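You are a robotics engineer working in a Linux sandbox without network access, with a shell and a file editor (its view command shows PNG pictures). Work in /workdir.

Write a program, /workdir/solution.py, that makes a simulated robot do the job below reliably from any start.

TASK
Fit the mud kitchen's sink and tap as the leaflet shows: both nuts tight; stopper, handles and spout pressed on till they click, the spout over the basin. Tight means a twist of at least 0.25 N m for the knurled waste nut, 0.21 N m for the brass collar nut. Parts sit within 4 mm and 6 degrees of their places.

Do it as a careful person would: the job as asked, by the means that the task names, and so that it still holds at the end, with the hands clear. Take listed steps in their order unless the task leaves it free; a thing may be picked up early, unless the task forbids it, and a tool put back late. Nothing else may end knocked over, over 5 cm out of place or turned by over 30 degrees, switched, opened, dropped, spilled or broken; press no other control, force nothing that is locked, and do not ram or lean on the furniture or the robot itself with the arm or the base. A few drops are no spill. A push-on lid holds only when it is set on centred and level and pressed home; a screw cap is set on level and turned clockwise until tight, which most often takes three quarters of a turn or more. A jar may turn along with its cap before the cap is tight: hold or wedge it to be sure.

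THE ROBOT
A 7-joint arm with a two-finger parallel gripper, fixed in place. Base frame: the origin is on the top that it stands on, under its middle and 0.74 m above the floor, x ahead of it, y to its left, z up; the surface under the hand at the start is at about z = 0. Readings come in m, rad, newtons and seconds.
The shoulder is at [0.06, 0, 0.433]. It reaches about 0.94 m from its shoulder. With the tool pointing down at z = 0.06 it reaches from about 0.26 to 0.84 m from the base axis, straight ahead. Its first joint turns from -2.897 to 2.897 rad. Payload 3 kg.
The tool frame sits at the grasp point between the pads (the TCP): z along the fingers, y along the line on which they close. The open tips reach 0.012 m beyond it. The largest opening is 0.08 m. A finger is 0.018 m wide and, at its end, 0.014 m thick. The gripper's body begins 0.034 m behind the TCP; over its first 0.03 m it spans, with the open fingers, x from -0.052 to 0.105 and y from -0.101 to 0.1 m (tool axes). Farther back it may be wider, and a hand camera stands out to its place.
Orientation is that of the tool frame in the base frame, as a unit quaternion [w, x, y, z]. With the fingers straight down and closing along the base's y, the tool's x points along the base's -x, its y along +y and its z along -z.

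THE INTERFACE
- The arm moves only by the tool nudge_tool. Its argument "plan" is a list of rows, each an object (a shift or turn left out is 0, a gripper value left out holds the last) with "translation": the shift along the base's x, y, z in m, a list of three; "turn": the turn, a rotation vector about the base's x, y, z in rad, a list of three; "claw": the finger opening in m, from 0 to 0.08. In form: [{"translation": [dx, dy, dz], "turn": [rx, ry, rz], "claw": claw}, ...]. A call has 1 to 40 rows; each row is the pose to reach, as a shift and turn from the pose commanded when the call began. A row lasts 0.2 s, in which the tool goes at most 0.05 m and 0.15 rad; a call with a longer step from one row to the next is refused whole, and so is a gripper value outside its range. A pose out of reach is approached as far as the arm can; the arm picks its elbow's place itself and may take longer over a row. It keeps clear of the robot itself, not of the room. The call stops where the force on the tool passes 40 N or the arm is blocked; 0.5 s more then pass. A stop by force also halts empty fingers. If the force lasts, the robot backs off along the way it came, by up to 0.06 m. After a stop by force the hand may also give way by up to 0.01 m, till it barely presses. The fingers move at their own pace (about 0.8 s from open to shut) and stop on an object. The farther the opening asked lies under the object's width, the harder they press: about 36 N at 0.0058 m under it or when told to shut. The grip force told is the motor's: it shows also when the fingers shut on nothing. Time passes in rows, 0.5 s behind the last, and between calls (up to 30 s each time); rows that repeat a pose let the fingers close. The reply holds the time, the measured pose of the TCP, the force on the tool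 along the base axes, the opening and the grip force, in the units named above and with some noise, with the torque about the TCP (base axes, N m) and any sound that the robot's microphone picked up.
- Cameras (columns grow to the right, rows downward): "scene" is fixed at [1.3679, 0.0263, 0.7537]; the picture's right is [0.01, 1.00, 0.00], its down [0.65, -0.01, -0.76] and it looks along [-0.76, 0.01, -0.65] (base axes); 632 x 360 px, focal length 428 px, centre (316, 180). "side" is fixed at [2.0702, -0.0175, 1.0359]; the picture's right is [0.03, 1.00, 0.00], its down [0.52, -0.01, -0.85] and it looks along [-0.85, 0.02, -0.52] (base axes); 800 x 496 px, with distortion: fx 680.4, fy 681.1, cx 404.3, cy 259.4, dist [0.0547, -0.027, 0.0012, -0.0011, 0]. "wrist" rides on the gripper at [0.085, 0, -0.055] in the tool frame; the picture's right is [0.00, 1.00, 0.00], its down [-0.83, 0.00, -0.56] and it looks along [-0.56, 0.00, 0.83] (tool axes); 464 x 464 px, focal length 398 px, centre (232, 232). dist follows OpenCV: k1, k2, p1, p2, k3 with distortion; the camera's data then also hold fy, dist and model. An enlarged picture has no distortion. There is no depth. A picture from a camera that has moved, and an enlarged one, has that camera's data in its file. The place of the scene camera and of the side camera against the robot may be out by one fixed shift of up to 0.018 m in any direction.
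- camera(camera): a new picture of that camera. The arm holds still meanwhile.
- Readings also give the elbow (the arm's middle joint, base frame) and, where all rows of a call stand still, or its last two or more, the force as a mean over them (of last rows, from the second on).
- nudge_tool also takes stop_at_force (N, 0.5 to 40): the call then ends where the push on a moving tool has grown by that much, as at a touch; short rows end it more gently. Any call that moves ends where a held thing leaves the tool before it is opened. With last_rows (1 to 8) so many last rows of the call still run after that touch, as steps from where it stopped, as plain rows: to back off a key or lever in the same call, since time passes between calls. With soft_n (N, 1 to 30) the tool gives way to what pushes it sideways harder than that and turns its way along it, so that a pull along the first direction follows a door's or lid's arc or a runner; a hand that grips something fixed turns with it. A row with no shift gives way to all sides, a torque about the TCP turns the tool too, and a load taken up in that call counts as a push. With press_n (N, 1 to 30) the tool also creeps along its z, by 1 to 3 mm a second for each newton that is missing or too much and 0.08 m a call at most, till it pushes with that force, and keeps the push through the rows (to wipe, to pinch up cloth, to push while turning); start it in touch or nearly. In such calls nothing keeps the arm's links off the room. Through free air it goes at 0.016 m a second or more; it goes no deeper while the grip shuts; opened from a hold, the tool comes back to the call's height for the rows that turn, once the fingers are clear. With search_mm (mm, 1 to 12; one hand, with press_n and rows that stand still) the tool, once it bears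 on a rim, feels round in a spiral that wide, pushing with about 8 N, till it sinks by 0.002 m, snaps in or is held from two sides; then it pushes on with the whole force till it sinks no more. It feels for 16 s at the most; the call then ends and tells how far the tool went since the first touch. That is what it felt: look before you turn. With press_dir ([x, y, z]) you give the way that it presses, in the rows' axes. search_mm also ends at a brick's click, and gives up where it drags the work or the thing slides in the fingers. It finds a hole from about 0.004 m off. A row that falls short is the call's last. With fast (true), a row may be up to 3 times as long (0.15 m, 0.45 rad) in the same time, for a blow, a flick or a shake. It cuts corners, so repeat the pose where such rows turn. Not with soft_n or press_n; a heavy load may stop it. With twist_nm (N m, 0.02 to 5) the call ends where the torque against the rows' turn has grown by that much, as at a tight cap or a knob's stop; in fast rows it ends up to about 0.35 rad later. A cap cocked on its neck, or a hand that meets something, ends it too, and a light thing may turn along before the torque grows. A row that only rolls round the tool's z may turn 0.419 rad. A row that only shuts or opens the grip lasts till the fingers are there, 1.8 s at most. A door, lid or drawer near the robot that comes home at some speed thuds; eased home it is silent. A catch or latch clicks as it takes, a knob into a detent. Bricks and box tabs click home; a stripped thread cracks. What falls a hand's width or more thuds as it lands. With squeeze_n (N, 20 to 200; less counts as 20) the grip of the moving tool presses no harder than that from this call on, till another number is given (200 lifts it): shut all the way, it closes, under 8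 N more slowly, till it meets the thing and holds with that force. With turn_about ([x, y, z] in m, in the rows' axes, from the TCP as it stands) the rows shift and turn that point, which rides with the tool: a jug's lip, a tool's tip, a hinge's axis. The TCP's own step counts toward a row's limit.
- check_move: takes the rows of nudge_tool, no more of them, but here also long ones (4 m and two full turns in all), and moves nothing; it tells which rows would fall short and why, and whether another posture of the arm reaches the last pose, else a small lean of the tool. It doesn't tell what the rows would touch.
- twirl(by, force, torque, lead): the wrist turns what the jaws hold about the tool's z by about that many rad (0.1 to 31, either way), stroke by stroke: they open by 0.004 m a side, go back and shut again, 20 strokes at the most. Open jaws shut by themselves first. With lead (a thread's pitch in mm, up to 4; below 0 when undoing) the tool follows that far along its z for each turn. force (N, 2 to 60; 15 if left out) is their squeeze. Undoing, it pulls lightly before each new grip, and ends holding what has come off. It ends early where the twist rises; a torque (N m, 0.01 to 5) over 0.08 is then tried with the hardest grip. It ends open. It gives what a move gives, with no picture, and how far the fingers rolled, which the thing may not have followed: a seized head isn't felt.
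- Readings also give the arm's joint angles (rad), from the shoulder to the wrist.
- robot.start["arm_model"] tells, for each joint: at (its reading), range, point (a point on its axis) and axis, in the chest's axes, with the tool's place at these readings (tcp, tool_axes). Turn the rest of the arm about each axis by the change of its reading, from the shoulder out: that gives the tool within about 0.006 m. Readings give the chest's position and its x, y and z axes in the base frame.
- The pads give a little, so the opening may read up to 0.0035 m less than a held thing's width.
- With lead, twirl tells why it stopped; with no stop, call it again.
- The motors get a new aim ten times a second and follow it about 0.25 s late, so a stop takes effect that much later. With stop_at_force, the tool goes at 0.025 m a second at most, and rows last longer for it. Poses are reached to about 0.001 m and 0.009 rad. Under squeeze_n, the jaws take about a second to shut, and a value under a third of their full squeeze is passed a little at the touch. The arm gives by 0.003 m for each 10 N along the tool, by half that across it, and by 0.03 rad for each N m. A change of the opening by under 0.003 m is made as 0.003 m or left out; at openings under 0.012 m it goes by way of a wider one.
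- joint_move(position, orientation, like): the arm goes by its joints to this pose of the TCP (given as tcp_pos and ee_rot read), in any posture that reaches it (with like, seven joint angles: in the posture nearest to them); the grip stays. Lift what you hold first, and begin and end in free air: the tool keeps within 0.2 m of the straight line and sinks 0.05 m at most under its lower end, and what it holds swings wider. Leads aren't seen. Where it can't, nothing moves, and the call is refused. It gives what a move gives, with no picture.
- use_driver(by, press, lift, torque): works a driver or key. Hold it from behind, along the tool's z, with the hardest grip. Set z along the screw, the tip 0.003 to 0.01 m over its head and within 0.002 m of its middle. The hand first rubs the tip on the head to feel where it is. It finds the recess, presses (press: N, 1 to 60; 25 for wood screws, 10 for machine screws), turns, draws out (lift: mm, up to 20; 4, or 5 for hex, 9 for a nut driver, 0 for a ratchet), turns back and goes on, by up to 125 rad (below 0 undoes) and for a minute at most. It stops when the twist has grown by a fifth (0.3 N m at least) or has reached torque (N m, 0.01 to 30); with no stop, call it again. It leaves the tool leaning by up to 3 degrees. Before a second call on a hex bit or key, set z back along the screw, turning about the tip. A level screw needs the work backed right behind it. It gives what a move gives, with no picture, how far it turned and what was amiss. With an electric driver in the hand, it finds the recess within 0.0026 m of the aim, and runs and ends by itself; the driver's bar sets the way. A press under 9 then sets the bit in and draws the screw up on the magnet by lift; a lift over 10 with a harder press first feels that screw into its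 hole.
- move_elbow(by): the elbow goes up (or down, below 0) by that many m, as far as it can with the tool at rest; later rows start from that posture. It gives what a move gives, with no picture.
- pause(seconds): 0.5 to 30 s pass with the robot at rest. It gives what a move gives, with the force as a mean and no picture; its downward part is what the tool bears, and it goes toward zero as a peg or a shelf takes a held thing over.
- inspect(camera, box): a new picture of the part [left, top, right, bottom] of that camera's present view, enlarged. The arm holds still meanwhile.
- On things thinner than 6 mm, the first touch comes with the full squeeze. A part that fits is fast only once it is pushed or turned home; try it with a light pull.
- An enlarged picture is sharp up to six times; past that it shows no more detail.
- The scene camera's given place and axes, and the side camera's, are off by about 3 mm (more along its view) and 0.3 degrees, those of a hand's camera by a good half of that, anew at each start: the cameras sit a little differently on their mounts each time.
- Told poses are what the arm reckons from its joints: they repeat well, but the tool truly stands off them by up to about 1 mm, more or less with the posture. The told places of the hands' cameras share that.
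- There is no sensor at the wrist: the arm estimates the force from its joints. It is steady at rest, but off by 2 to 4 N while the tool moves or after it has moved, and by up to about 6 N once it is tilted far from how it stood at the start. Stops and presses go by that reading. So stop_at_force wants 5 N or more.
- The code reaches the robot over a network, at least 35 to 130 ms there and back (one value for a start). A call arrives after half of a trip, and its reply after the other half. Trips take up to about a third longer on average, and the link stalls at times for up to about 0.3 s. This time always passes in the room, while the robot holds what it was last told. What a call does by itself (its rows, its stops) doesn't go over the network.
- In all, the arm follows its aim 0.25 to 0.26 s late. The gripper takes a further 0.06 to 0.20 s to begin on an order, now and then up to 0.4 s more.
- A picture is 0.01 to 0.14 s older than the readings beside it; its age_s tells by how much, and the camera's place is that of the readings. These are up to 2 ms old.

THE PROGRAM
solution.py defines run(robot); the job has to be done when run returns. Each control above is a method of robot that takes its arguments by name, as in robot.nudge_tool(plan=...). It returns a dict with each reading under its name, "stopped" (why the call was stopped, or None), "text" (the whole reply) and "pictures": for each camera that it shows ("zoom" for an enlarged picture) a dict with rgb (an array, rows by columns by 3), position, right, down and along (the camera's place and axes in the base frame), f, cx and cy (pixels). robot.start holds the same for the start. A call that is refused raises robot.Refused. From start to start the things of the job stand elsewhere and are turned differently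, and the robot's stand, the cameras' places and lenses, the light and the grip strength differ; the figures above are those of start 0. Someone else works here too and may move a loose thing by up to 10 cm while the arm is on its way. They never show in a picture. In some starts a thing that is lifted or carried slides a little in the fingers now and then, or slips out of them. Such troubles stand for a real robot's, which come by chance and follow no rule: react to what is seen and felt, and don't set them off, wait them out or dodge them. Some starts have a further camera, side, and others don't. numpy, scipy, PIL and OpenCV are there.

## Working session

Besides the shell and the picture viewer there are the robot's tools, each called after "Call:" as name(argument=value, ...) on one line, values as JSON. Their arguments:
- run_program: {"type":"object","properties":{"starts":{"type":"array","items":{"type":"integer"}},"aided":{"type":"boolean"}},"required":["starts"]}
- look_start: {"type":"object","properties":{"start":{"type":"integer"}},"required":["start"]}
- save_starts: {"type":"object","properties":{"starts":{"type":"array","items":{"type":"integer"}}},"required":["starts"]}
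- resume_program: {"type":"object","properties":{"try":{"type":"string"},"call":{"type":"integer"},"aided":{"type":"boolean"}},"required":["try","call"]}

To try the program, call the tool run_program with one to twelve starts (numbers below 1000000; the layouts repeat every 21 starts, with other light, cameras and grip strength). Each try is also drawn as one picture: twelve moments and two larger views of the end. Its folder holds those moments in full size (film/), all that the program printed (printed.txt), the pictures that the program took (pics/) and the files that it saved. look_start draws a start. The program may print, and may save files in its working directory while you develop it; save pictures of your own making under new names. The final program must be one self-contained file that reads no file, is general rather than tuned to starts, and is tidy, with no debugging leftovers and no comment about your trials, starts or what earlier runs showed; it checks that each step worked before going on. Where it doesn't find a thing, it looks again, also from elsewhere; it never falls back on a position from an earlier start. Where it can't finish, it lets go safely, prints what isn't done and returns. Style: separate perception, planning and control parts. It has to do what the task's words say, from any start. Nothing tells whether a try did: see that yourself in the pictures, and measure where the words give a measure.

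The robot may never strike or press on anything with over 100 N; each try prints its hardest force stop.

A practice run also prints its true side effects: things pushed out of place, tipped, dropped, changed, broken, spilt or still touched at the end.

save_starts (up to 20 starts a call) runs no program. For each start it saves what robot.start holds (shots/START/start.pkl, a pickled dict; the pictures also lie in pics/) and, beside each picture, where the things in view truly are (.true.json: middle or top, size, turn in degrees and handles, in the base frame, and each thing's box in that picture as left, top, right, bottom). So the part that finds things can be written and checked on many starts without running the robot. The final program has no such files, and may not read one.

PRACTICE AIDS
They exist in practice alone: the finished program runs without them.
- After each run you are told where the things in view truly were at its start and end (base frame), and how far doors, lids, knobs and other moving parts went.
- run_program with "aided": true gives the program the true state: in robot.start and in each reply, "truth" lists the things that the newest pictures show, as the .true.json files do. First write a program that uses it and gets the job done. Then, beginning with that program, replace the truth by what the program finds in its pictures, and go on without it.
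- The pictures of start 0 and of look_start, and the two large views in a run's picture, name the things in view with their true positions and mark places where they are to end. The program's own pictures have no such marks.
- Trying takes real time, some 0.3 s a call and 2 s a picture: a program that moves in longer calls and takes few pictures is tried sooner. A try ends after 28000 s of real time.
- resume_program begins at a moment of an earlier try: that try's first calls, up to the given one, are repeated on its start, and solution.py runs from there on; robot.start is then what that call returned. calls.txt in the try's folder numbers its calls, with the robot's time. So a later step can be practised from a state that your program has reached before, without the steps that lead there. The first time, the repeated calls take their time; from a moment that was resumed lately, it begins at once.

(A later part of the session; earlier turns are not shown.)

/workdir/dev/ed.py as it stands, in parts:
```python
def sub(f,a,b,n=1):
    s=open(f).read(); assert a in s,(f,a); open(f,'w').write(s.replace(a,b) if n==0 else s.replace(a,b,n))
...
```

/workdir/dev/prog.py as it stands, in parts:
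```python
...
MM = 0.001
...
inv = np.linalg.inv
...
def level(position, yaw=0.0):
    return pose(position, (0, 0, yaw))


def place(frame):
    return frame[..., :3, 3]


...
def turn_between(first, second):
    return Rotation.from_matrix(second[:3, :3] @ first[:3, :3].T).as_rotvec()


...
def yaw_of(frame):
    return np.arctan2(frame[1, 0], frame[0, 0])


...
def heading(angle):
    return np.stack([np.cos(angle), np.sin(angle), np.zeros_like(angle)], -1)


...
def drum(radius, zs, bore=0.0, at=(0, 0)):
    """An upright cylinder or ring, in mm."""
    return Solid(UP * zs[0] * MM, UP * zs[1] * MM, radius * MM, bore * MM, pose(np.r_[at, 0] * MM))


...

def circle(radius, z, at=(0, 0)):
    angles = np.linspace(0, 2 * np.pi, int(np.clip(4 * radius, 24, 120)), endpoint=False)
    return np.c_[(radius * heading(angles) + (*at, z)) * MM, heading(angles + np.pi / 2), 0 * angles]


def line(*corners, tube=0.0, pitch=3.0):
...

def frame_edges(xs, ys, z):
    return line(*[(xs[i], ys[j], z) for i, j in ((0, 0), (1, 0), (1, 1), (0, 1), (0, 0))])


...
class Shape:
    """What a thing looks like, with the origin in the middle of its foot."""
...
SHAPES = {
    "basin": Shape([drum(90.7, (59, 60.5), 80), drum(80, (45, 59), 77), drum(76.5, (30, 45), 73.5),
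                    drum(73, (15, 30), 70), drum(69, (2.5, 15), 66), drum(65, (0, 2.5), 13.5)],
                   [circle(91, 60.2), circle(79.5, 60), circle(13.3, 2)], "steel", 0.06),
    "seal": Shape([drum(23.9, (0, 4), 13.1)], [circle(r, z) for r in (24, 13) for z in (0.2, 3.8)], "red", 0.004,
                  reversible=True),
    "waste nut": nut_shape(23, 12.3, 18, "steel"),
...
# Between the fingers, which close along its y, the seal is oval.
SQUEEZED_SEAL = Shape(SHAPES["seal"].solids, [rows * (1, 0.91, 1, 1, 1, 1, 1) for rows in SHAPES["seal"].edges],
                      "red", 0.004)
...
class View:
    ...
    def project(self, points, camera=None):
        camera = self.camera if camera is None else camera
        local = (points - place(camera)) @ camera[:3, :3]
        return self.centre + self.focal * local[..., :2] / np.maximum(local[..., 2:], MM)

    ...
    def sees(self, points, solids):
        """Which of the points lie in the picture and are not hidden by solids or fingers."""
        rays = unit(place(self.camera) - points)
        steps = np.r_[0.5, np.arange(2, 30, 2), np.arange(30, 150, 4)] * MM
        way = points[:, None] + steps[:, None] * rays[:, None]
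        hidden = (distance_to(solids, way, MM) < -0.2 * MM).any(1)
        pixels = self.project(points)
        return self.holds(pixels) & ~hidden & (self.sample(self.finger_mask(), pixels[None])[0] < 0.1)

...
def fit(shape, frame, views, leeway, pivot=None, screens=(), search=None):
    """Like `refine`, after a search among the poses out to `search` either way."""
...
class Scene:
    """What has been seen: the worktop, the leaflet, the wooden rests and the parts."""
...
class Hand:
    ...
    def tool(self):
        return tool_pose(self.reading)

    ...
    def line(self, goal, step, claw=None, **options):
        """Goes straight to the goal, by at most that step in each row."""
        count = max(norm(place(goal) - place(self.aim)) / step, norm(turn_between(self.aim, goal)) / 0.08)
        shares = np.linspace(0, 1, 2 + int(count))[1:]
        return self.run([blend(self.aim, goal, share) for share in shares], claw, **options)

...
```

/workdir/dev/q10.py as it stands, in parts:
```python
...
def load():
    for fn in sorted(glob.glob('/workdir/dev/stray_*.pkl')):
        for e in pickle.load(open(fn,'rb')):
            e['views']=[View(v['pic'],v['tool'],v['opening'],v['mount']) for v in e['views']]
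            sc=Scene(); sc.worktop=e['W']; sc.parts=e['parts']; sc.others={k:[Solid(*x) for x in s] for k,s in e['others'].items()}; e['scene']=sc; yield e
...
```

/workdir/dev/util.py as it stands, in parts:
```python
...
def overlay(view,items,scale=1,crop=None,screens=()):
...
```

```bash
cd /workdir; cat src/h_job.py
```

```text
# ======================================================================================
# The job
# ======================================================================================

ATTEMPTS = 9
TOUCH = 7                 # the growth of the force that counts as a touch
SNAG = 15                 # and as being caught
ROOM = 0.04               # the clearance at which the fingers and the elbow may move freely
THREAD_LEAD = 1.5
PRESSES = (12, 20, 26, 30)
TIGHT_FIT = 28            # the most that the gasket is pushed with
# Where along the gasket, the hand's yaw, the opening, and from which height to which (mm).
GASKET_PUSHES = ((0, np.pi / 2, 0.034, 135, 120.3), (0.032, 0, 0.004, 124, 112), (-0.032, 0, 0.004, 119, 112))
# How far a part may be off its expected pose at the first look before a grip, and at the second.
ON_TABLE = (0.006, 0.006, 0, 0, 0, 0.08), (0.002, 0.002, 0, 0, 0, 0.02)
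ON_SEAT = (0.0012, 0.0012, 0.003, 0.03, 0.03, 0.1), (0.0005, 0.0005, 0.001, 0.01, 0.01, 0.02)
SURVEY_SPOTS = ((-0.08, -0.33), (-0.2, 0.0), (-0.06, 0.3))
SPARE_SPOTS = ((0.05, -0.35), (-0.22, -0.45), (-0.2, 0.3), (0.05, 0.35), (-0.1, 0.5))


class Fitter:
    def __init__(self, robot):
        self.hand, self.planner, self.scene = Hand(robot), Planner(robot.start), Scene()
        self.held = None          # the name of the part in the fingers
        self.grip = None          # the tool's pose in that part's frame
        self.first_grip = None    # what that was when the part was taken

    # ---- moving and looking ----

    def travel(self, goal, opening=None):
        """Goes to the goal by a free way, and changes the opening where there is room."""
        hand, planner = self.hand, self.planner
        load = carry(inv(self.grip), SHAPES[self.held].skin()) if self.held else NO_LOAD
        skin = hand_skin(hand.opening, load if opening is None else hand_skin(opening))
        solids = self.scene.solids(self.held)
        try:
            self.take_route(goal, opening, skin, solids)
        except Trouble:
            if not planner.arm.is_wound(hand.joints):
                raise
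            if not any(hand.swing(*way) for way in planner.ways_to_unwind(hand.joints, skin, solids)):
                raise Trouble("the wrist is wound up") from None
            self.take_route(goal, opening, skin, solids)

    def take_route(self, goal, opening, skin, solids):
        """The elbow drifts aside on long ways; it is set upright at the last roomy place."""
        hand = self.hand
        hand.aim = hand.tool
        tools, gaps = self.planner.route(hand.aim, goal, skin, solids)
        roomy = np.flatnonzero(gaps >= ROOM)
        if len(roomy):
            first, last = roomy[0] if opening is not None else 0, roomy[-1] + 1
            hand.follow(tools[:first], gaps)
            hand.follow(tools[first:last], gaps[first:], opening)
            if abs(hand.joints[2]) > 0.25:
                hand.right_elbow(self.planner.arm.solve([hand.aim])[0][0])
            tools, gaps = tools[last:], gaps[last:]
        hand.follow(tools, gaps)
        if opening is not None:
            hand.fingers(opening)

    def view(self, target, distance, bearing=None, slant=0.0):
        self.travel(self.planner.viewpoint(self.hand.aim, self.hand.mount, target, distance, self.scene.solids(),
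                                           self.scene.screens(), bearing, slant), 0.08)
        return self.hand.look()

    def views(self, targets, *viewpoint):
        """Pictures of those of the targets that can be looked at."""
        for target in targets:
            try:
                yield self.view(target, *viewpoint)
            except Trouble as trouble:
                print(f"a view is left out: {trouble}")

    def survey(self):
        """Finds the worktop, the leaflet and the parts, and calibrates the camera on the way."""
        scene, hand = self.scene, self.hand
        sweep = [radius * heading(np.radians(angle)) for radius in (0.52, 0.68)
                 for angle in (30, 0, -35, 60, -65, 95, -95)]
        worktop = next((frame for frame in map(find_worktop, self.views(sweep, 0.58)) if frame is not None), None)
        if worktop is None:
            raise Trouble("the worktop is not to be seen")
        scene.set_worktop(worktop)

        overview = list(self.views([spot(worktop, *at) for at in SURVEY_SPOTS], 0.56))
        leaflet, support = find_leaflet(overview, worktop)
        note("leaflet", support, leaflet)
        if support < 0.5:
            overview += self.views([spot(worktop, -0.25, y) for y in (-0.25, 0.25)], 0.62)
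            leaflet, support = find_leaflet(overview, worktop)
        scene.others["leaflet"] = LEAFLET.solids_at(leaflet)
        scene.others["unexplored"] = [box((-2000, 2000), (-2000, 2000), (0, 135))]

        middle = spot(worktop, -0.07, 0, DECK * MM)
        around = [self.view(middle, 0.27, yaw_of(worktop) + k * np.pi / 2, 0.55) for k in range(4)]
        worktop, hand.mount = calibrate(around + overview, worktop, hand.mount)
        note("calibrated", worktop, hand.mount)
        scene.set_worktop(worktop)

        missing = [name for name in PARTS if not scene.find_handed_out(name, overview)]
        for view in self.views([spot(worktop, *at) for at in SPARE_SPOTS if missing], 0.45):
            missing = [name for name in missing if not scene.find_handed_out(name, [view])]
            if not missing:
                break
        del scene.others["unexplored"]

    def search(self, name):
        """Looks for a part afresh: on its seat or in the basin if it was last there, then round
        where it was, then all over the table."""
        scene = self.scene
        scene.lose(name)
        near = [scene.last_seen[name] * (1, 1, 0)] if name in scene.last_seen else []
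        if near and apart(near[0], place(scene.seat(name))) < 0.04 and self.inspect(name):
            return
        if near and apart(near[0], place(scene.worktop)) < 0.1 and self.look_into_basin(name):
            return
        examined = []
        for view in self.views(near + [spot(scene.worktop, *at) for at in SURVEY_SPOTS + SPARE_SPOTS], 0.45):
            if name == "gasket":      # the board may have been moved, with the spout on it
                scene.find_handed_out("spout", [view])
            for lead in scene.leads(name, view)[:3]:
                if all(apart(lead, other) > 0.025 for other in examined):
                    examined.append(lead)
                    if self.examine(name, lead):
                        return
        raise Trouble(f"the {name} is not to be seen")

    def examine(self, name, target):
        """Looks at a place from three sides, to see whether the part lies there and how."""
        distance, outward = 0.18 + 1.7 * SHAPES[name].ball[1], self.planner.arm.azimuth(target)
        views = []
        for turn in (-2, 0, 2):
            views += self.views([target], distance, outward + turn, 0.5)
        return len(views) > 1 and self.scene.find_stray(name, target, views)

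    def look_into_basin(self, name):
        """Steel on steel shows only by its edges."""
        scene = self.scene
        if name != "waste nut":
            return False
        floor = scene.seat("seal")
        view = self.view(place(floor), 0.25)
        scene.parts[name] = floor
        if not scene.confirm(name, [view], (0.004, 0.004, 0.002, 0.1, 0.1, 0), (0.045, 0.045, 0, 0, 0, 0)):
            del scene.parts[name]
        return name in scene.parts

    # ---- taking, carrying and letting go ----

    def take(self, name, planners):
        """Closes the fingers on a part, wherever it is by then, in the first grip that one of the
        planners finds. Returns which of them it was."""
        scene, hand, part = self.scene, self.hand, PARTS[name]
        for _ in range(4):
            plans = ((planner, planner(hand.aim, scene, name)) for planner in planners)
            planner, grip = next((plan for plan in plans if plan[1] is not None), (None, None))
            if grip is None:
                scene.lose(name)
                raise Trouble(f"the {name} cannot be gripped where it lies")
            far, near = ON_SEAT if scene.is_set_on(name) else ON_TABLE
            planned = scene.parts[name] @ grip
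            self.travel(planned @ pose(-APPROACH * UP), part.opening * MM)
            if not scene.confirm(name, [hand.look()], far):
                scene.lose(name)
                raise Trouble(f"the {name} is no longer where it was")
            tool = scene.parts[name] @ grip
            if norm(place(tool) - place(planned)) > 0.004:
                continue
            hand.glide(tool @ pose(-0.04 * UP), 0.01)
            stopped = hand.line(tool, 0.005, stop_at_force=TOUCH + 3)
            if stopped or not scene.confirm(name, [hand.look()], near):
                self.planner.shunned.append(tool)
                hand.glide(tool @ pose(-APPROACH * UP), 0.008)
                continue
            if apart(place(scene.parts[name] @ grip), place(hand.tool)) > 1.2 * MM:
                hand.aim = hand.tool
                hand.glide(scene.parts[name] @ grip, 0.004)
            hand.fingers(part.width * MM if name == "seal" else 0)
            self.held, self.grip = name, inv(scene.parts[name]) @ hand.tool
            self.first_grip = droop(self.grip) if name == "basin" else self.grip
            self.check_hold()
            return planner
        scene.lose(name)
        raise Trouble(f"the fingers do not get at the {name}")

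    def check_hold(self, view=None):
        """Empty fingers shut. They are not shut on the soft seal, so that it has to be seen."""
        name, frame = self.held, self.hand.tool @ inv(self.grip)
        self.scene.parts[name] = frame
        if self.hand.opening < 2 * MM or name == "seal" and view and colour_share(SHAPES[name], frame, view) < 0.25:
            self.held = None
            self.scene.lose(name)
            raise Trouble(f"the {name} is not in the fingers")

    def measure_hold(self):
        """Sees how the part sits in the fingers."""
        name, view = self.held, self.hand.look()
        self.check_hold(view)
        frame = self.scene.parts[name] = view.tool @ inv(self.first_grip)
        if name == "seal":
            self.scene.parts[name] = frame @ level((0, 0, 0), yaw_of(self.first_grip))
            seen = self.scene.confirm(name, [view], (0.004, 0.0003, 0.001, 0, 0.03, 0), (0.005, 0, 0.003, 0, 0.1, 0),
                                      view.tool, SQUEEZED_SEAL)
        else:
            roll = 0.12 if name == "spout" else 0.04
            seen = self.scene.confirm(name, [view], (0.003, 0.001, 0.003, 0.03, 0.06, 0.02),
                                      (0.007, 0.001, 0.007, roll, 0.15, 0.03), view.tool)
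        if not seen:
            raise Trouble(f"the {name} is not seen in the fingers")
        self.grip = inv(self.scene.parts[name]) @ view.tool

    def release(self, name):
        """Opens the fingers, if they hold the part, and draws them back."""
        hand = self.hand
        if self.held:
            hand.ease()
            self.held, self.scene.parts[name] = None, hand.tool @ inv(self.grip)
            opening = min(PARTS[name].opening * MM, hand.opening + 0.03)
            if hand.opening < opening:
                sag = (opening - hand.opening) / 2 * abs(hand.aim[2, 1])
                hand.run([shifted(hand.aim, sag * UP)] * 4, opening)
            away = UP if name == "basin" else -hand.aim[:3, 2]
            if hand.line(shifted(hand.aim, 0.05 * away), 0.005, stop_at_force=SNAG):
                raise Trouble(f"the fingers are caught at the {name}")

    def set_down(self):
        """Sets the held part on a free spot of the table, as nearly upright as the grip allows."""
        name, hand = self.held, self.hand
        tool = self.planner.rest(hand.aim, self.scene, name, self.grip)
        if tool is None:
            raise Trouble(f"there is no room to set the {name} down")
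        self.travel(shifted(tool, LIFT * UP))
        self.check_hold()
        hand.sink(LIFT + MM, TOUCH, 0.003)
        note("set down", name, unrest(name, hand.tool @ inv(self.grip)), tilt_of(hand.tool), hand.tool @ inv(self.grip) @ (0, 0, 0, 1))
        self.release(name)
        self.scene.lose(name)

    def height(self):
        """Of the held part's foot over the table, in mm."""
        return (inv(self.scene.worktop) @ self.hand.tool @ inv(self.grip))[2, 3] / MM

    def set_on(self, name):
        """Carries the held part over its seat, lines it up and lowers it until it rests."""
        scene, hand, part = self.scene, self.hand, PARTS[name]
        seat = self.planner.seat(hand.aim, scene, name, self.grip)
        if seat is None:
            self.set_down()
            raise Trouble(f"the {name} cannot be brought to its seat in this grip")

        def tool_at(height):
            return shifted(seat, (height - part.set_on) * MM * UP) @ self.grip

        self.travel(tool_at(part.over + HOVER / MM))
        self.measure_hold()
        if hand.lower(tool_at(part.entry + 1.5), ((part.over - part.entry) * MM + HOVER) / 4.4, TOUCH):
            depth = (self.height() - part.set_on + (0 if name == "seal" else 7)) * MM
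            if name == "basin":     # the outer finger has to stay above the deck
                depth = carry(hand.tool, hand_skin(hand.opening))[:, 2].min() - (DECK + 3) * MM
            hand.sink(depth, TOUCH)
        scene.parts[name] = hand.tool @ inv(self.grip)
        note("set on", name, self.height(), place(inv(seat) @ scene.parts[name]) / MM)
        if self.height() > part.set_on + 3:
            raise Trouble(f"the {name} does not go onto its seat")

    # ---- fixing ----

    def hold_upright(self, name):
        """Holds a part that is set on with the tool on its axis."""
        if not (self.held and is_upright(name, self.grip)):
            self.release(name)
            self.take(name, [self.planner.grip_to_fix])
            self.hand.aim = self.hand.tool
            self.hand.glide(self.true_to_seat(name, self.height()), 0.002)

    def true_to_seat(self, name, height):
        """The tool's pose that has the held part on the axis of its seat, at that height."""
        seat, period = self.scene.seat(name, height), SHAPES[name].period
        turn = yaw_of(inv(seat) @ self.hand.tool @ inv(self.grip))
        return seat @ level((0, 0, 0), turn - wrap(turn, period) if period else turn) @ self.grip

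    def screw(self, name):
        part = PARTS[name]
        self.hold_upright(name)
        self.hand.press(10)
        for _ in range(6):
            stopped = self.hand.twirl(part.torque, THREAD_LEAD)
            if stopped:
                break
        note("screwed", name, self.height(), stopped)
        self.release(name)
        if "torque asked" not in str(stopped):
            raise Trouble(f"the {name} is not tight")

    def click(self, name):
        self.hold_upright(name)
        for force in PRESSES:
            self.hand.press(force)
            if self.hand.clicks:
                break
        note("clicked", name, self.height(), force, self.hand.clicks)
        self.release(name)
        if not self.hand.clicks:
            raise Trouble(f"the {name} has not clicked")

    def flatten(self, name):
        """The gasket is a tight fit. It is guided past the stems' shoulders by its middle and
        then pushed down with the fingertips: astride the post, and last on either side of it."""
        scene, hand = self.scene, self.hand
        if self.held or scene.offset(name)[1] > 0.022:
            self.hold_upright(name)
            lowest = GASKET_PUSHES[0][-1] - self.grip[2, 3] / MM
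            hand.lower(self.true_to_seat(name, max(114, lowest)), 0.002, TIGHT_FIT)
            note("pushed", self.height())
            self.measure_hold()
            if scene.offset(name)[1] > 0.024 or scene.offset(name)[2] > 0.08:
                raise Trouble("the gasket sticks on the stems")
            self.release(name)
        for along, yaw, opening, start, end in GASKET_PUSHES:
            tools = [scene.seat(name, 175) @ hand_down((along, 0, 0), yaw + turn) for turn in (0, np.pi)]
            above = self.planner.nearest(hand.aim, tools, hand_skin(opening), scene.solids(name))
            self.travel(above, opening)
            hand.sink((175 - start) * MM, TOUCH, 0.005)
            hand.lower(shifted(above, (end - 175) * MM * UP), 0.003, TIGHT_FIT)
            note("flatten", hand.tool[2, 3], hand.push)
            hand.glide(above, 0.012)
        scene.parts[name] = scene.seat(name)

    def centre(self, name):
        """Lets the basin drop in. If it lies on top of the drain, pushes it over from inside."""
        scene, hand = self.scene, self.hand
        if self.held:
            return self.release(name)
        way = place(scene.seat(name)) - place(scene.parts[name])
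        frame = level(place(scene.worktop), np.arctan2(way[1], way[0]))
        tools = [frame @ hand_down((0.045, 0, 0.135), yaw) for yaw in (0, np.pi)]
        above = self.planner.nearest(hand.aim, tools, hand_skin(0.004), scene.solids())
        self.travel(above, 0.004)
        hand.sink(0.021, TOUCH)
        hand.line(shifted(hand.aim, 0.024 * frame[:3, 0]), 0.002, stop_at_force=12)
        hand.glide(above, 0.006)

    # ---- the steps ----

    def inspect(self, name):
        """Looks whether a part is on its seat, and how it sits there."""
        part, scene = PARTS[name], self.scene
        seat = scene.seat(name, (part.seat[2] + part.set_on) / 2)
        distance = 0.3 if name in ("basin", "gasket", "bridge", "spout") else 0.2
        view = self.view(spot(seat, z=SHAPES[name].top / 2), distance, slant=0.6)
        scene.parts[name] = seat
        rise = ((part.set_on - part.seat[2]) / 2 + 3) * MM
        if not scene.confirm(name, [view], (0.003, 0.003, 0.004, 0.05, 0.05, 0.05), (0.003, 0.003, rise, 0, 0, 0)):
            scene.lose(name)
            return False
        note("inspect", name, scene.offset(name))
        return True

    def attempt(self, name):
        """Fits the part. One that has fallen over or lies awkwardly is only set down properly.
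        Returns whether the part is home."""
        scene, planner = self.scene, self.planner
        if name not in scene.parts:
            self.search(name)
        if not self.held and not scene.is_set_on(name):
            purpose = self.take(name, [planner.grip_to_set_on, planner.grip_to_set_down])
            self.hand.rise(LIFT)
            self.hand.clicks = 0
            if purpose == planner.grip_to_set_down:
                self.set_down()
                return False
            self.measure_hold()
        if self.held:
            self.set_on(name)
        getattr(self, PARTS[name].fixing)(name)
        return self.inspect(name) and scene.is_home(name)

    def install(self, name):
        troubled = False
        for _ in range(ATTEMPTS):
            try:
                if troubled:
                    self.recover()
                troubled = False
                if self.attempt(name):
                    return
            except Trouble as trouble:
                print(f"{trouble}; trying again")
                troubled = self.held is not None or not troubled
        raise Trouble(f"the {name} could not be fitted")

    def recover(self):
        """Lifts the hand clear. A part that sits badly in the fingers is set down."""
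        self.hand.yield_to_force()
        self.hand.line(shifted(self.hand.aim, 0.04 * UP), 0.005, stop_at_force=TIGHT_FIT)
        if self.held:
            try:
                self.measure_hold()
            except Trouble as trouble:
                print(trouble)
                if self.held:
                    self.set_down()

    def give_up(self):
        """Leaves the hand empty and clear of the work, as far as that can be done safely."""
        try:
            self.recover()
            if self.held:
                self.set_down()
            self.hand.line(shifted(self.hand.aim, 0.05 * UP), 0.005, stop_at_force=TOUCH + 3)
        except Trouble as trouble:
            print(f"the hand stays where it is: {trouble}")


def droop(grip):
    """Held by its wall, the basin sags a little on the far side."""
    side = np.sign(place(grip) @ grip[:3, 1])
    return grip @ pose(turn=(side * 0.087, 0, 0))


def run(robot):
    fitter, to_do = Fitter(robot), list(PARTS)
    try:
        fitter.survey()
        while to_do:
            fitter.install(to_do[0])
            print(f"the {to_do.pop(0)} is fitted")
    except Trouble as trouble:
        print(f"{trouble}; not done: {', '.join(to_do)}")
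        fitter.give_up()
```

```bash
cd /workdir/dev; cat ed.py build.sh mk.sh harness.py r1.py dbg.py util.py; cat sum.sh t.sh; cat q15.py
```

```text
def sub(f,a,b,n=1):
    s=open(f).read(); assert a in s,(f,a); open(f,'w').write(s.replace(a,b) if n==0 else s.replace(a,b,n))
def between(f,a,b,new):
    s=open(f).read(); i=s.index(a); j=s.index(b,i) if b else len(s); open(f,'w').write(s[:i]+new+s[j:])
A,B,C,D,E,G,H=['/workdir/src/'+x for x in ('a_geometry.py','b_world.py','c_perception.py','d_finders.py','e_planning.py','g_control.py','h_job.py')]
cd /workdir; cat src/[a-z]_*.py > dev/prog.py
cd /workdir; sh dev/build.sh; cat dev/prog.py dev/harness.py dev/$1.py > solution.py; python -c "import ast;ast.parse(open('solution.py').read())"


import pickle as _pk
def say(*a):
    with open('say.txt','a') as f: print(*a,file=f)
np.set_printoptions(precision=3,suppress=True,linewidth=220)
class Tap:
    """records every call; replays an earlier record first if given"""
    def __init__(s,robot,replay=None,upto=0):
        s.r=robot; s.Refused=robot.Refused if robot else RuntimeError; s.log=[]; s.old=[]; s.start=robot.start if robot else None
        if replay:
            d=_pk.load(open(replay,'rb')); s.start=d['start']; s.old=d['calls'][:upto]
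    def __getattr__(s,name):
        def f(**k):
            n=len(s.log)
            if n<len(s.old):
                nm,k0,r=s.old[n]
                assert nm==name,(n,nm,name)
                k=k0
            else:
                try: r=getattr(s.r,name)(**k)
                except s.Refused as e: r=e
            s.log.append((name,k,r))
            if isinstance(r,Exception): say(n+1,name,'REFUSED',r); raise r
            if 'tcp_pos' in r and name!='pause':
                known=('clock','tcp_pos','ee_rot','wrist_force','moment','gripper_width','grasp_force','joint angles','elbow','chest position','chest axes',"joints allow a turn about the tool's z of",'mean force','stops so far')
                extra=[l[:160] for l in r['text'].split('\n') if l.split(':')[0] not in known]
                say('  ',n+1,name[:5],len(k.get('plan',[])),{a:b for a,b in k.items() if a not in('plan','like','position','orientation')} or '','t%.0f'%r['clock'],np.round(np.array(r['tcp_pos'])*1e3,1),'F',r['wrist_force'],'w',r['gripper_width'],'q3 %.2f q5 %.2f'%(r['joint angles'][2],r['joint angles'][4]),*extra)
            return r
        return f
    def save(s): _pk.dump(dict(start=s.start,calls=s.log),open('calls.pkl','wb'))
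NOTES=[]; TAP=[None]
def _p(f): return np.round(place(f)*1e3,1)
def note(kind,*a):
    n=len(TAP[0].log) if TAP[0] else 0
    if kind=='confirm':
        name,sup,col,f,old,pivot,vs=a; R=(old if pivot is None else pivot)[:3,:3]
        NOTES.append((n,name,f,[v.camera for v in vs]))
        say('*',n,'confirm',name,'sup %.2f col %.2f'%(sup,col),_p(f),'d',np.round((place(f)-place(old))@R*1e3,1),'r',np.round(turn_between(old,f)@R,3))
    elif kind=='search': say('*',n,'search',a[0],'%.2f'%a[1],None if a[2] is None else (_p(a[2]),round(float(np.degrees(yaw_of(a[2]))))))
    elif kind=='stray':
        nm,m,f,vs=a
        if f is not None: NOTES.append((n,nm,f,[v.camera for v in vs])); say('*',n,'stray',nm,'%.2f'%m,'mid',np.round(spot(f,*SHAPES[nm].ball[0])*1e3,1),'tilt %.0f'%np.degrees(np.arccos(np.clip(f[2,2],-1,1))),TRUTH(nm))
        else: say('*',n,'stray',nm,'none',TRUTH(nm))
    elif kind=='local': NOTES.append((n,'worktop',a[1],[a[3].camera])); say('*',n,'local %.2f'%a[0],np.round(place(inv(a[2])@a[1])*1e3,2))
    elif kind=='calibrated': say('*',n,'W',_p(a[0]),np.degrees(turn_between(np.eye(4),a[0])),'mount',_p(a[1])); NOTES.append((n,'calib',a[0],a[1]))
    elif kind=='leaflet': say('*',n,'leaflet %.2f'%a[0],_p(a[1]))
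    else: say('*',n,kind,*[np.round(x,4) if isinstance(x,(float,tuple,np.ndarray)) else x for x in a])
def devrun(robot,body,replay=None,upto=0):
    import traceback,time,builtins
    tap=TAP[0]=Tap(robot,replay,upto); t=time.time()
    globals()['print']=lambda *a,**k: builtins.print(*a,**k) if k else say('#',*a)
    try: body(tap)
    except Exception: say(traceback.format_exc())
    finally:
        say('real time %.0f'%(time.time()-t)); tap.save(); _pk.dump(NOTES,open('notes.pkl','wb'))

def resumed(tap,done):
    """survey from the record, then go on from the present state"""
    f=Fitter(tap); f.survey(); tap.old=[]; f.hand.reading=tap.r.start; f.hand.aim=f.hand.tool
    for n in done: f.scene.parts[n]=f.scene.seat(n)
    return f

TN={'basin':'small steel basin','seal':'red waste seal','waste nut':'knurled waste nut','stopper':'black sink stopper','gasket':'black tap gasket','bridge':'chrome tap bridge','collar nut':'brass collar nut','red handle':'red tap handle','blue handle':'blue tap handle','spout':'swan neck spout'}
def TRUTH(nm):
    for _,_,r in TAP[0].log[::-1][:3]:
        tt=r.get('truth') if isinstance(r,dict) else None
        if tt:
            tt=tt['things'] if isinstance(tt,dict) else tt
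            e=[x for x in tt if x['name']==TN[nm]]
            if e: return 'true %s tilt %s'%(np.round(np.array(e[0]['centre'])*1e3).tolist(),e[0]['tilt'])
    return ''

def hand_now(tap,rec):
    """a Hand for a resumed run"""
    now=tap.start; tap.start=_pk.load(open(rec,'rb'))['start']; h=Hand(tap); h.reading=now; h.aim=h.tool; return h
_run=run
_inst=Fitter.install
def _install(s,name): say('=====',name); _inst(s,name)
Fitter.install=_install
def body(tap): _run(tap)
def run(robot): devrun(robot,body)
"""state after the survey of a record"""
from util import *
import prog
class Rep:
    Refused=RuntimeError
    def __init__(s,r,n): d=calls(r,n); s.start=d['start']; s.c=d['calls']; s.i=0
    def __getattr__(s,name):
        def f(**k):
            nm,_,r=s.c[s.i]; s.i+=1; assert nm==name,(s.i,nm,name); return r
        return f
prog.note=lambda *a:None
def surveyed(r,n,done=0):
    f=Fitter(Rep(r,n)); f.survey()
    for nm in list(PARTS)[:done]: f.scene.parts[nm]=f.scene.seat(nm)
    return f
import sys,pickle,glob,json; sys.path.insert(0,'/workdir/dev')
import numpy as np, cv2
from prog import *
from vis0 import sheet
np.set_printoptions(precision=2,suppress=True,linewidth=200)
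def L(r,n=6): return pickle.load(open(f'/workdir/runs/{r:03d}_start{n}/log.pkl','rb'))
def truth0(n):
    T={}
    for f in glob.glob(f'/workdir/shots/{n}/pics/*.true.json'):
        for t in json.load(open(f))['things']: T[t['name']]=t
    return T
ca=unit(np.array([-0.5625,0,0.8268])); M0=np.eye(4); M0[:3,:3]=np.c_[[0,1,0],np.cross(ca,[0,1,0]),ca]; M0[:3,3]=[.085,0,-.055]
C6=np.array([1.41,0.59,0.48,2.89,1.17,0.63])*1e-3
M6=np.load('/workdir/dev/mount6.npy')
def V(e,M=M6):
    T=np.eye(4); T[:3,:3]=e['R']; T[:3,3]=e['p']; return View(e['pic'],T,e['w'],M)
def overlay(view,items,scale=1,crop=None,screens=()):
    im=view.rgb.copy(); o=np.zeros(2)
    if crop is not None:
        c,h=crop; o=np.clip(np.round(c-h),0,464-2*h).astype(int); im=im[o[1]:o[1]+2*h,o[0]:o[0]+2*h]; scale=scale*232/h
    im=cv2.resize(im,None,fx=scale,fy=scale,interpolation=cv2.INTER_CUBIC)
    for sh,T in items:
        ol=Outline(sh,T,view,screens)
        for u in (ol.pixels(T)-o)*scale-0.5: cv2.circle(im,tuple(np.round(u*16).astype(int).tolist()),14,(255,255,0),-1,cv2.LINE_AA,4)
    return im
TN={'basin':'small steel basin','seal':'red waste seal','waste nut':'knurled waste nut','stopper':'black sink stopper','gasket':'black tap gasket','bridge':'chrome tap bridge','collar nut':'brass collar nut','red handle':'red tap handle','blue handle':'blue tap handle','spout':'swan neck spout'}
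def true_pose(T,name):
    t=T[TN[name]]
    if name=='spout':
        g=T['black tap gasket']; u=heading(np.radians(t['yaw']+90))
        if (np.array(t['centre'])-g['centre'])@u<0: u=-u
        return level([*(np.array(t['centre'])+u*0.0405)[:2],0.01],np.arctan2(-u[1],-u[0]))
    return level([*t['centre'][:2],t['foot_top_z'][0]],np.radians(t['yaw']))
def calls(r,n): return pickle.load(open(f'/workdir/runs/{r:03d}_start{n}/calls.pkl','rb'))
def told_mount(start):
    p=start['pictures']['wrist']; return inv(tool_pose(start))@pose(p['position'],Rotation.from_matrix(np.c_[p['right'],p['down'],p['along']]).as_rotvec())
def views(r,n,M=None):
    d=calls(r,n); out=[]; last=d['start']; M=told_mount(last) if M is None else M
    for i,(name,k,rep) in enumerate(d['calls']):
        if isinstance(rep,Exception): continue
        if 'tcp_pos' in rep: last=rep
        for cam,p in rep.get('pictures',{}).items():
            if cam in('wrist','zoom'): v=View(p,tool_pose(last),last['gripper_width'],M); v.n=i+1; out.append(v)
    return out
cd /workdir; for d in runs/$1_start*; do echo "--- $d"; sed 's/  */ /g; s/\[ /[/g; s/confirm //; s/array//g; s/stopped in row/STOP/; s/q3.*q5 [-0-9.]*//; s/(the readings are from after.*//; s/stop_at_force/saf/; s/nudge //; s/; the commanded.*//' $d/say.txt | grep -v "is fitted" | grep -E '^#|sup 0\.[0-4]|col 0\.[0-4]|passed its limit|left the tool|REFUSED|Error|blocked|out of reach|thud|crack|search.* 0\.[0-5]|real time' | cut -c1-140; done
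cd /workdir; sed -n "/===== ${2:-gasket}/,/===== ${3:-zzz}/p" runs/$1/say.txt | sed 's/  */ /g; s/\[ /[/g; s/confirm //; s/array//g; s/stopped in row/STOP/; s/the force on the tool changed by as much as was asked; the commanded.*//; s/q3.*q5 [-0-9.]*//; s/(the readings are from after.*//; s/stop_at_force/saf/; s/nudge //' | cut -c1-140 | grep -v -e File -e '~~~'
from util import *
from scipy.optimize import least_squares
data=[]
for r,n in ((40,1),(40,3),(40,4),(41,1),(41,3),(41,7),(47,12),(47,13),(47,15),(47,17)):
    N=[e for e in pickle.load(open(f'/workdir/runs/{r:03d}_start{n}/notes.pkl','rb')) if e[1]=='seal']; Vs={v.n:v for v in views(r,n)}
    for e in N: Vs[e[0]].camera=e[3][-1]
    held=[e for e in N if Vs[e[0]].opening<0.046 and Vs[e[0]].opening>0.04]; pre=[e for e in N if e[0]<held[0][0]][-1]
    data.append(dict(id=(r,n),pre=Vs[pre[0]],F=pre[2],held=[Vs[e[0]] for e in held],all=[(Vs[e[0]],e[2]) for e in N]))
pickle.dump(data,open('seal.pkl','wb'))
def bounds(v):
    rgb=cv2.resize(v.rgb.astype(np.float32),None,fx=3,fy=3,interpolation=cv2.INTER_CUBIC); m=rgb[...,0]-rgb[...,1]
    core=np.log((rgb[...,0]+8)/(rgb[...,1]+8))>0.7; k=np.ones((13,13))
    hi=cv2.dilate(m,k); lo=cv2.erode(m,k); mask=((m>(hi+lo)/2)&(cv2.dilate(core.astype(np.uint8),k)>0)|(cv2.erode(core.astype(np.uint8),np.ones((5,5)))>0)).astype(np.uint8)
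    cs,h=cv2.findContours(mask,cv2.RETR_CCOMP,cv2.CHAIN_APPROX_NONE); i=max(range(len(cs)),key=lambda i:cv2.contourArea(cs[i]))
    j=max([j for j in range(len(cs)) if h[0][j][3]==i],key=lambda j:cv2.contourArea(cs[j])); fm=cv2.dilate(v.finger_mask(),np.ones((9,9)))
    o,q=[(c[::12,0]+0.5)/3 for c in (cs[i],cs[j])]
    return o[v.sample(fm,o[None])[0]<0.1],q
A=np.linspace(0,2*np.pi,90,endpoint=False)
def sil(v,F,Rx,Ry,rx,ry,c,ci,H=4):
    P=lambda a,b,z: v.project(carry(F,np.c_[a*np.cos(A),b*np.sin(A),0*A+z]*MM)).astype(np.float32)
    out=cv2.convexHull(np.vstack([P(Rx-c,Ry-c,0),P(Rx,Ry,c),P(Rx,Ry,H-c),P(Rx-c,Ry-c,H)]))
    return out,[P(rx+ci,ry+ci,0),P(rx,ry,ci),P(rx,ry,H-ci),P(rx+ci,ry+ci,H)]
def res(v,b,F,p):
    o,hs=sil(v,F,*p); d=lambda poly,q:np.array([cv2.pointPolygonTest(poly,(float(x),float(y)),True) for x,y in q])
    return np.r_[d(o,b[0]),np.min([d(h,b[1]) for h in hs],0)]
if __name__=='__main__':
  for D in data:
    v=D['pre']; b=bounds(v); F0=level(place(D['F']),yaw_of(v.tool))
    s=least_squares(lambda x:res(v,b,F0@pose((x[0]*MM,x[1]*MM,0)),(x[2],x[2],x[3],x[3],x[4],x[5])),[0,0,24,13,.7,.7],diff_step=None,x_scale=1,jac='3-point',loss='soft_l1',f_scale=0.5,method='trf',max_nfev=30) if False else None
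    def fitp(f,x0):
        x=np.array(x0,float)
        for _ in range(8):
            r=f(x); J=np.array([(f(x+0.05*e)-r)/0.05 for e in np.eye(len(x))]).T; w=1/(1+(r/0.7)**2); x-=np.linalg.solve((J.T*w)@J+0.3*np.eye(len(x)),(J.T*w)@r)
        return x,np.median(np.abs(f(x)))
    x,e=fitp(lambda x:res(v,b,F0@pose((x[0]*MM,x[1]*MM,0)),(x[2],x[2],x[3],x[3],x[4],x[5])),[0,0,24,13,.7,.7])
    G=inv(v.tool)@F0@pose((x[0]*MM,x[1]*MM,0)); s='%s free %s e%.2f'%(D['id'],x,e)
    v=D['held'][0]; b=bounds(v); G[1,3]=0
    y,e=fitp(lambda y:res(v,b,v.tool@G@pose((y[0]*MM,y[1]*MM,0)),(y[2],y[3],y[4],y[5],x[4],x[5])),[0,0,24,22,13,12]); print(s,'| held',y,'e%.2f'%e,'w',v.opening)
```

```bash
cd /workdir/dev; python - <<'E'
from ed import *
sub(A,'''def circle(radius, z, at=(0, 0)):
    angles = np.linspace(0, 2 * np.pi, int(np.clip(4 * radius, 24, 120)), endpoint=False)
    return np.c_[(radius * heading(angles) + (*at, z)) * MM, heading(angles + np.pi / 2), 0 * angles]''','''def circle(radius, z, at=(0, 0), tube=0.0):
    angles = np.linspace(0, 2 * np.pi, int(np.clip(4 * radius, 24, 120)), endpoint=False)
    return np.c_[(radius * heading(angles) + (*at, z)) * MM, heading(angles + np.pi / 2), 0 * angles + tube * MM]''')
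sub(A,'''def frame_edges(xs, ys, z):
    return line(*[(xs[i], ys[j], z) for i, j in ((0, 0), (1, 0), (1, 1), (0, 1), (0, 0))])''','''def frame_edges(xs, ys, z, tube=0.0):
    return line(*[(xs[i], ys[j], z) for i, j in ((0, 0), (1, 0), (1, 1), (0, 1), (0, 0))], tube=tube)''')
sub(B,'''    "seal": Shape([drum(23.9, (0, 4), 13.1)], [circle(r, z) for r in (24, 13) for z in (0.2, 3.8)], "red", 0.004,
                  reversible=True),''','''    "seal": Shape([drum(24, (1, 3), 13.2), drum(23.1, (0, 4), 14.1)],
                  [circle(r, z, tube=1.1) for r in (22.9, 14.3) for z in (1.1, 2.9)], "red", 0.004, reversible=True),''')
sub(B,"rows * (1, 0.91, 1","rows * (1, 0.95, 1")
sub(C,"steps = np.r_[0.5, np.arange","steps = np.r_[0, 0.5, np.arange")
E
sh build.sh; cat > q16.py <<'E'
from util import *
import prog
prog.note=lambda *a:None
D=pickle.load(open('seal.pkl','rb'))
out=[]
for d in D:
    sc=Scene(); v=d['pre']; sc.parts['seal']=d['F']
    f,s=fit(SHAPES['seal'],d['F'],[v],(0.002,0.002,0,0,0,0))
    G=inv(f)@v.tool
    line_='%s pre sup %.2f d %s |'%(d['id'],s,np.round((place(f)-place(d['F']))*1e3,1))
    for h in d['held'][:3]:
        G2=G.copy(); T=h.tool@inv(G); T=T@level((0,0,0),yaw_of(G))
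        # centre between the fingers
        loc=inv(h.tool)@T; loc[1,3]=0; T=h.tool@loc
        f2,s2=fit(SQUEEZED_SEAL,T,[h],np.array((0.004, 0.0003, 0.001, 0, 0.03, 0)),h.tool,(),np.array((0.005, 0, 0.003, 0, 0.1, 0)))
        line_+=' sup %.2f d %s r %.2f;'%(s2,np.round((place(f2)-place(T))@h.tool[:3,:3]*1e3,1),(turn_between(T,f2)@h.tool[:3,:3])[1])
    print(line_)
    if d['id'] in((47,13),(47,17),(41,3)): out.append(overlay(h,[(SQUEEZED_SEAL,f2)],1,(h.project(place(f2)),110)))
cv2.imwrite('/workdir/v.png',np.hstack(out)[...,::-1])
E
python q16.py
```

```text
(40, 1) pre sup 0.59 d [0.5 0.4 0. ] | sup 0.74 d [ 0.3 -0.  -0.3] r -0.01; sup 0.85 d [ 0.2  0.1 -0.3] r -0.01;
(40, 3) pre sup 0.86 d [0.2 0.5 0. ] | sup 0.77 d [ 0.4 -0.2 -0.5] r -0.00; sup 0.85 d [ 1.8 -0.3 -1.6] r 0.03;
(40, 4) pre sup 0.84 d [ 0.4 -0.7  0. ] | sup 0.62 d [-0.2 -0.2  0. ] r -0.00; sup 0.60 d [ 0.  -0.2  0. ] r -0.00;
(41, 1) pre sup 0.64 d [0.7 0.4 0. ] | sup 0.72 d [ 0.2 -0.  -0.3] r -0.02; sup 0.85 d [ 0.3  0.3 -0.4] r -0.00;
(41, 3) pre sup 0.85 d [0.3 0.5 0. ] | sup 0.78 d [ 0.9  0.2 -0.2] r 0.00; sup 0.86 d [ 0.8  0.  -0.1] r 0.01;
(41, 7) pre sup 0.62 d [0.2 0.4 0. ] | sup 0.90 d [-3.8  0.2  3.5] r -0.03; sup 0.91 d [-3.8  0.2  3.5] r -0.03;
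(47, 12) pre sup 0.72 d [0.2 0.5 0. ] | sup 0.84 d [ 0.2  0.1 -0.3] r -0.01; sup 0.93 d [ 0.1  0.  -0.2] r -0.01;
(47, 13) pre sup 0.81 d [-0.   0.7  0. ] | sup 0.75 d [-0.1 -0.1 -0.3] r -0.01; sup 0.86 d [-0.2 -0.2 -0.1] r 0.00; sup 0.61 d [-2.7 -0.   2.4] r 0.16;
(47, 15) pre sup 0.95 d [-0.2 -0.7  0. ] | sup 0.89 d [ 0.5 -0.1 -0.3] r -0.01; sup 0.89 d [ 0.7 -0.1 -0.4] r 0.00;
(47, 17) pre sup 0.79 d [-0.3  0.7  0. ] | sup 0.71 d [-0.3 -0.1  0. ] r -0.00; sup 0.85 d [-3.9 -0.3  2.9] r -0.04;
```

```bash
cd /workdir/dev; cat > q16.py <<'E'
from util import *
import prog
prog.note=lambda *a:None
D=pickle.load(open('seal.pkl','rb'))
out=[]
for d in D:
    sc=Scene(); v=d['pre']; sc.parts['seal']=d['F']
    f,s=fit(SHAPES['seal'],d['F'],[v],(0.002,0.002,0,0,0,0))
    G=inv(f)@v.tool
    for k,h in enumerate(d['held'][:3]):
        T=h.tool@inv(G); T=T@level((0,0,0),yaw_of(G))
        loc=inv(h.tool)@T; loc[1,3]=0; T=h.tool@loc
        f2,s2=fit(SQUEEZED_SEAL,T,[h],np.array((0.004, 0.0003, 0.001, 0, 0.03, 0)),h.tool,(),np.array((0.005, 0, 0.003, 0, 0.1, 0)))
        if (d['id'],k) in(((41,7),0),((47,17),1),((47,13),2),((40,3),1)):
            print(d['id'],h.opening,[round(x.opening,4) for x in d['held']])
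            c=h.project(place(f2)); out.append(np.vstack([overlay(h,[(SQUEEZED_SEAL,f2)],1,(c,110)),overlay(h,[(SQUEEZED_SEAL,T)],1,(c,110))]))
cv2.imwrite('/workdir/v.png',np.hstack(out)[...,::-1])
E
python q16.py; cd ..; sh dev/t.sh 041_start7 seal "waste nut" | head -40;  sh dev/t.sh 047_start17 seal "waste nut" | head -60
```

```text
(40, 3) 0.0441 [0.0441, 0.0441]
(41, 7) 0.0446 [0.0446, 0.0446]
(47, 13) 0.0432 [0.0432, 0.0432, 0.0432, 0.043, 0.043, 0.043, 0.0432, 0.0432, 0.043, 0.043, 0.043, 0.0432]
(47, 17) 0.0426 [0.0426, 0.0426]
===== seal
 63 18 t106 [646. -246.1 88. ] F [-0.5, -0.3, -0.6] w 0.065 
* 65 seal sup 0.78 col 0.78 [646.5 -245.2 15.4] d [0.3 0.6 0. ] r [0. 0. 0.]
 66 3 t108 [646.1 -245.6 68.8] F [0.7, -0.9, 0.0] w 0.065 
 67 9 {'saf': 10} t111 [646.7 -245.2 28.9] F [-0.1, -0.4, -0.7] w 0.065 
* 69 seal sup 0.61 col 0.74 [646.5 -244.6 15.4] d [0. 0.5 0. ] r [0. 0. 0.]
 70 4 t113 [646.5 -245. 28.6] F [-0.1, -0.4, -0.4] w 0.0446  STOP 4: the held thing left the tool; the commanded pose is now the measured on
 71 5 t115 [646.4 -245.5 68.4] F [0.7, 0.1, -1.5] w 0.0446 
* 73 seal sup 0.64 col 0.79 [646.6 -245.3 55.2] d [-0.1 0.1 -0. ] r [-0. 0. -0.]
 74 19 t121 [554.9 60.1 124.7] F [0.6, -1.4, -1.3] w 0.0446 
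 75 3 t122 [554.9 59.8 77.1] F [-0.5, 0.6, -1.3] w 0.0446 
* 77 seal sup 0.65 col 0.79 [554.9 60.3 64.2] d [-0.1 0.1 -0. ] r [-0. 0. -0.]
 78 1 {'saf': 7} t124 [554.8 60. 74.3] F [0.4, 0.5, -0.7] w 0.0446 
 79 1 {'saf': 7} t125 [554.6 59.8 70.6] F [0.2, -0.2, -0.5] w 0.0446 
 80 1 {'saf': 7} t125 [555.1 58.8 67.2] F [0.5, -0.7, -0.7] w 0.0446 
 81 1 {'saf': 7} t126 [555. 58.5 63.7] F [0.4, -0.8, -0.3] w 0.0446 
 82 1 {'saf': 7} t127 [554.5 59.2 63. ] F [-0.1, -1.3, -0.2] w 0.0446  STOP 1: 
* 82 set on seal 51.9179 [-0.066 0.223 1.918]
 83 4 t129 [554.5 59.2 63. ] F [-0.2, -1.5, -0.4] w 0.0646 
 84 11 {'saf': 15} t132 [554.5 59.1 113. ] F [-0.7, 0.3, -1.7] w 0.0646 
 85 3 t133 [554.8 78.8 144.5] F [0.9, -1.0, 0.0] w 0.0646 
 86 1 t134 [554.1 85.2 154.4] F [0.1, -1.2, -0.2] w 0.0797 
 87 joint 0 t135 [554.3 85.7 155.2] F [0.7, 0.1, -0.4] w 0.0797 
* 89 seal sup 0.90 col 0.84 [555. 57.6 45. ] d [-1.3 -1.5 2.8] r [0.01 -0.018 -0. ]
* 89 inspect seal [0.002 0.009 0.021]
# the seal is fitted
===== waste nut
===== seal
 54 12 t123 [711.3 79.8 89.2] F [0.2, 0.4, -0.4] w 0.0648 
* 56 seal sup 0.85 col 0.92 [710.6 82.5 15.4] d [-0.4 2.4 0. ] r [0. 0. 0.]
 57 3 t125 [711.1 82.5 69.1] F [1.5, -0.1, 1.1] w 0.0648 
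 58 9 {'saf': 10} t128 [711.1 82.4 28.6] F [1.4, 0.6, 0.1] w 0.0648 
* 60 seal sup 0.66 col 0.97 [710.3 83.2 15.4] d [-0.2 0.8 0. ] r [0. 0. 0.]
 61 4 t131 [711.1 82.5 28.8] F [1.0, 0.0, -0.2] w 0.0424  STOP 2: the held thing left the tool; the commanded pose is now the measured one
 62 6 t132 [711.2 82.8 69.1] F [0.4, -0.6, -1.0] w 0.0426 
* 64 seal sup 0.61 col 0.82 [707.7 88.5 51.6] d [-5.9 -0.1 3.8] r [0. -0.065 0. ]
 65 19 t139 [507.8 281.2 147.7] F [0.7, 0.6, -0.6] w 0.0426 
 66 4 t140 [506.6 281.4 83.9] F [1.8, -0.5, -0.1] w 0.0426 
* 68 seal sup 0.67 col 0.85 [506.2 280.8 70.6] d [0.1 -0.2 -0.4] r [0. -0.005 -0. ]
 69 2 {'saf': 7} t143 [503.7 282.5 80.4] F [0.7, -0.3, 1.2] w 0.0426 
 70 1 {'saf': 7} t144 [503. 282.9 77.2] F [1.4, -0.7, 1.0] w 0.0426 
 71 1 {'saf': 7} t145 [502. 283.7 73.2] F [1.0, -0.4, -1.1] w 0.0426 
 72 1 {'saf': 7} t146 [501.5 282.7 69.5] F [1.0, -0.1, -0.5] w 0.0426 
 73 1 {'saf': 7} t146 [501.8 283.7 66.7] F [0.8, -0.5, -0.5] w 0.0426 
 74 1 {'saf': 7} t147 [502.3 283.3 65.4] F [1.9, 0.6, -0.2] w 0.0426 
 75 1 {'saf': 7} t148 [502.3 283.5 63.6] F [1.5, 0.0, 0.2] w 0.0426 
* 75 set on seal 50.6347 [0.314 0.392 0.635]
 76 4 t150 [502.3 283.5 63.6] F [1.4, 0.1, 0.2] w 0.0646 
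 77 10 {'saf': 15} t152 [501.5 283.2 112.8] F [1.7, 0.4, -0.8] w 0.0646 
 78 3 t154 [522.8 275.6 150.5] F [0.8, -0.1, -0.2] w 0.0646 
 79 1 t155 [528. 272.6 160.1] F [1.1, -0.5, -1.0] w 0.0796 
 80 joint 0 t156 [528.3 272.6 159.7] F [0.8, 0.1, 0.0] w 0.0796 
* 82 seal sup 0.94 col 0.84 [501.8 283.7 46.9] d [0.1 -0.7 2.6] r [0.049 0.015 -0. ]
* 82 inspect seal [0.001 0.008 0.051]
# the seal is fitted
===== waste nut
```

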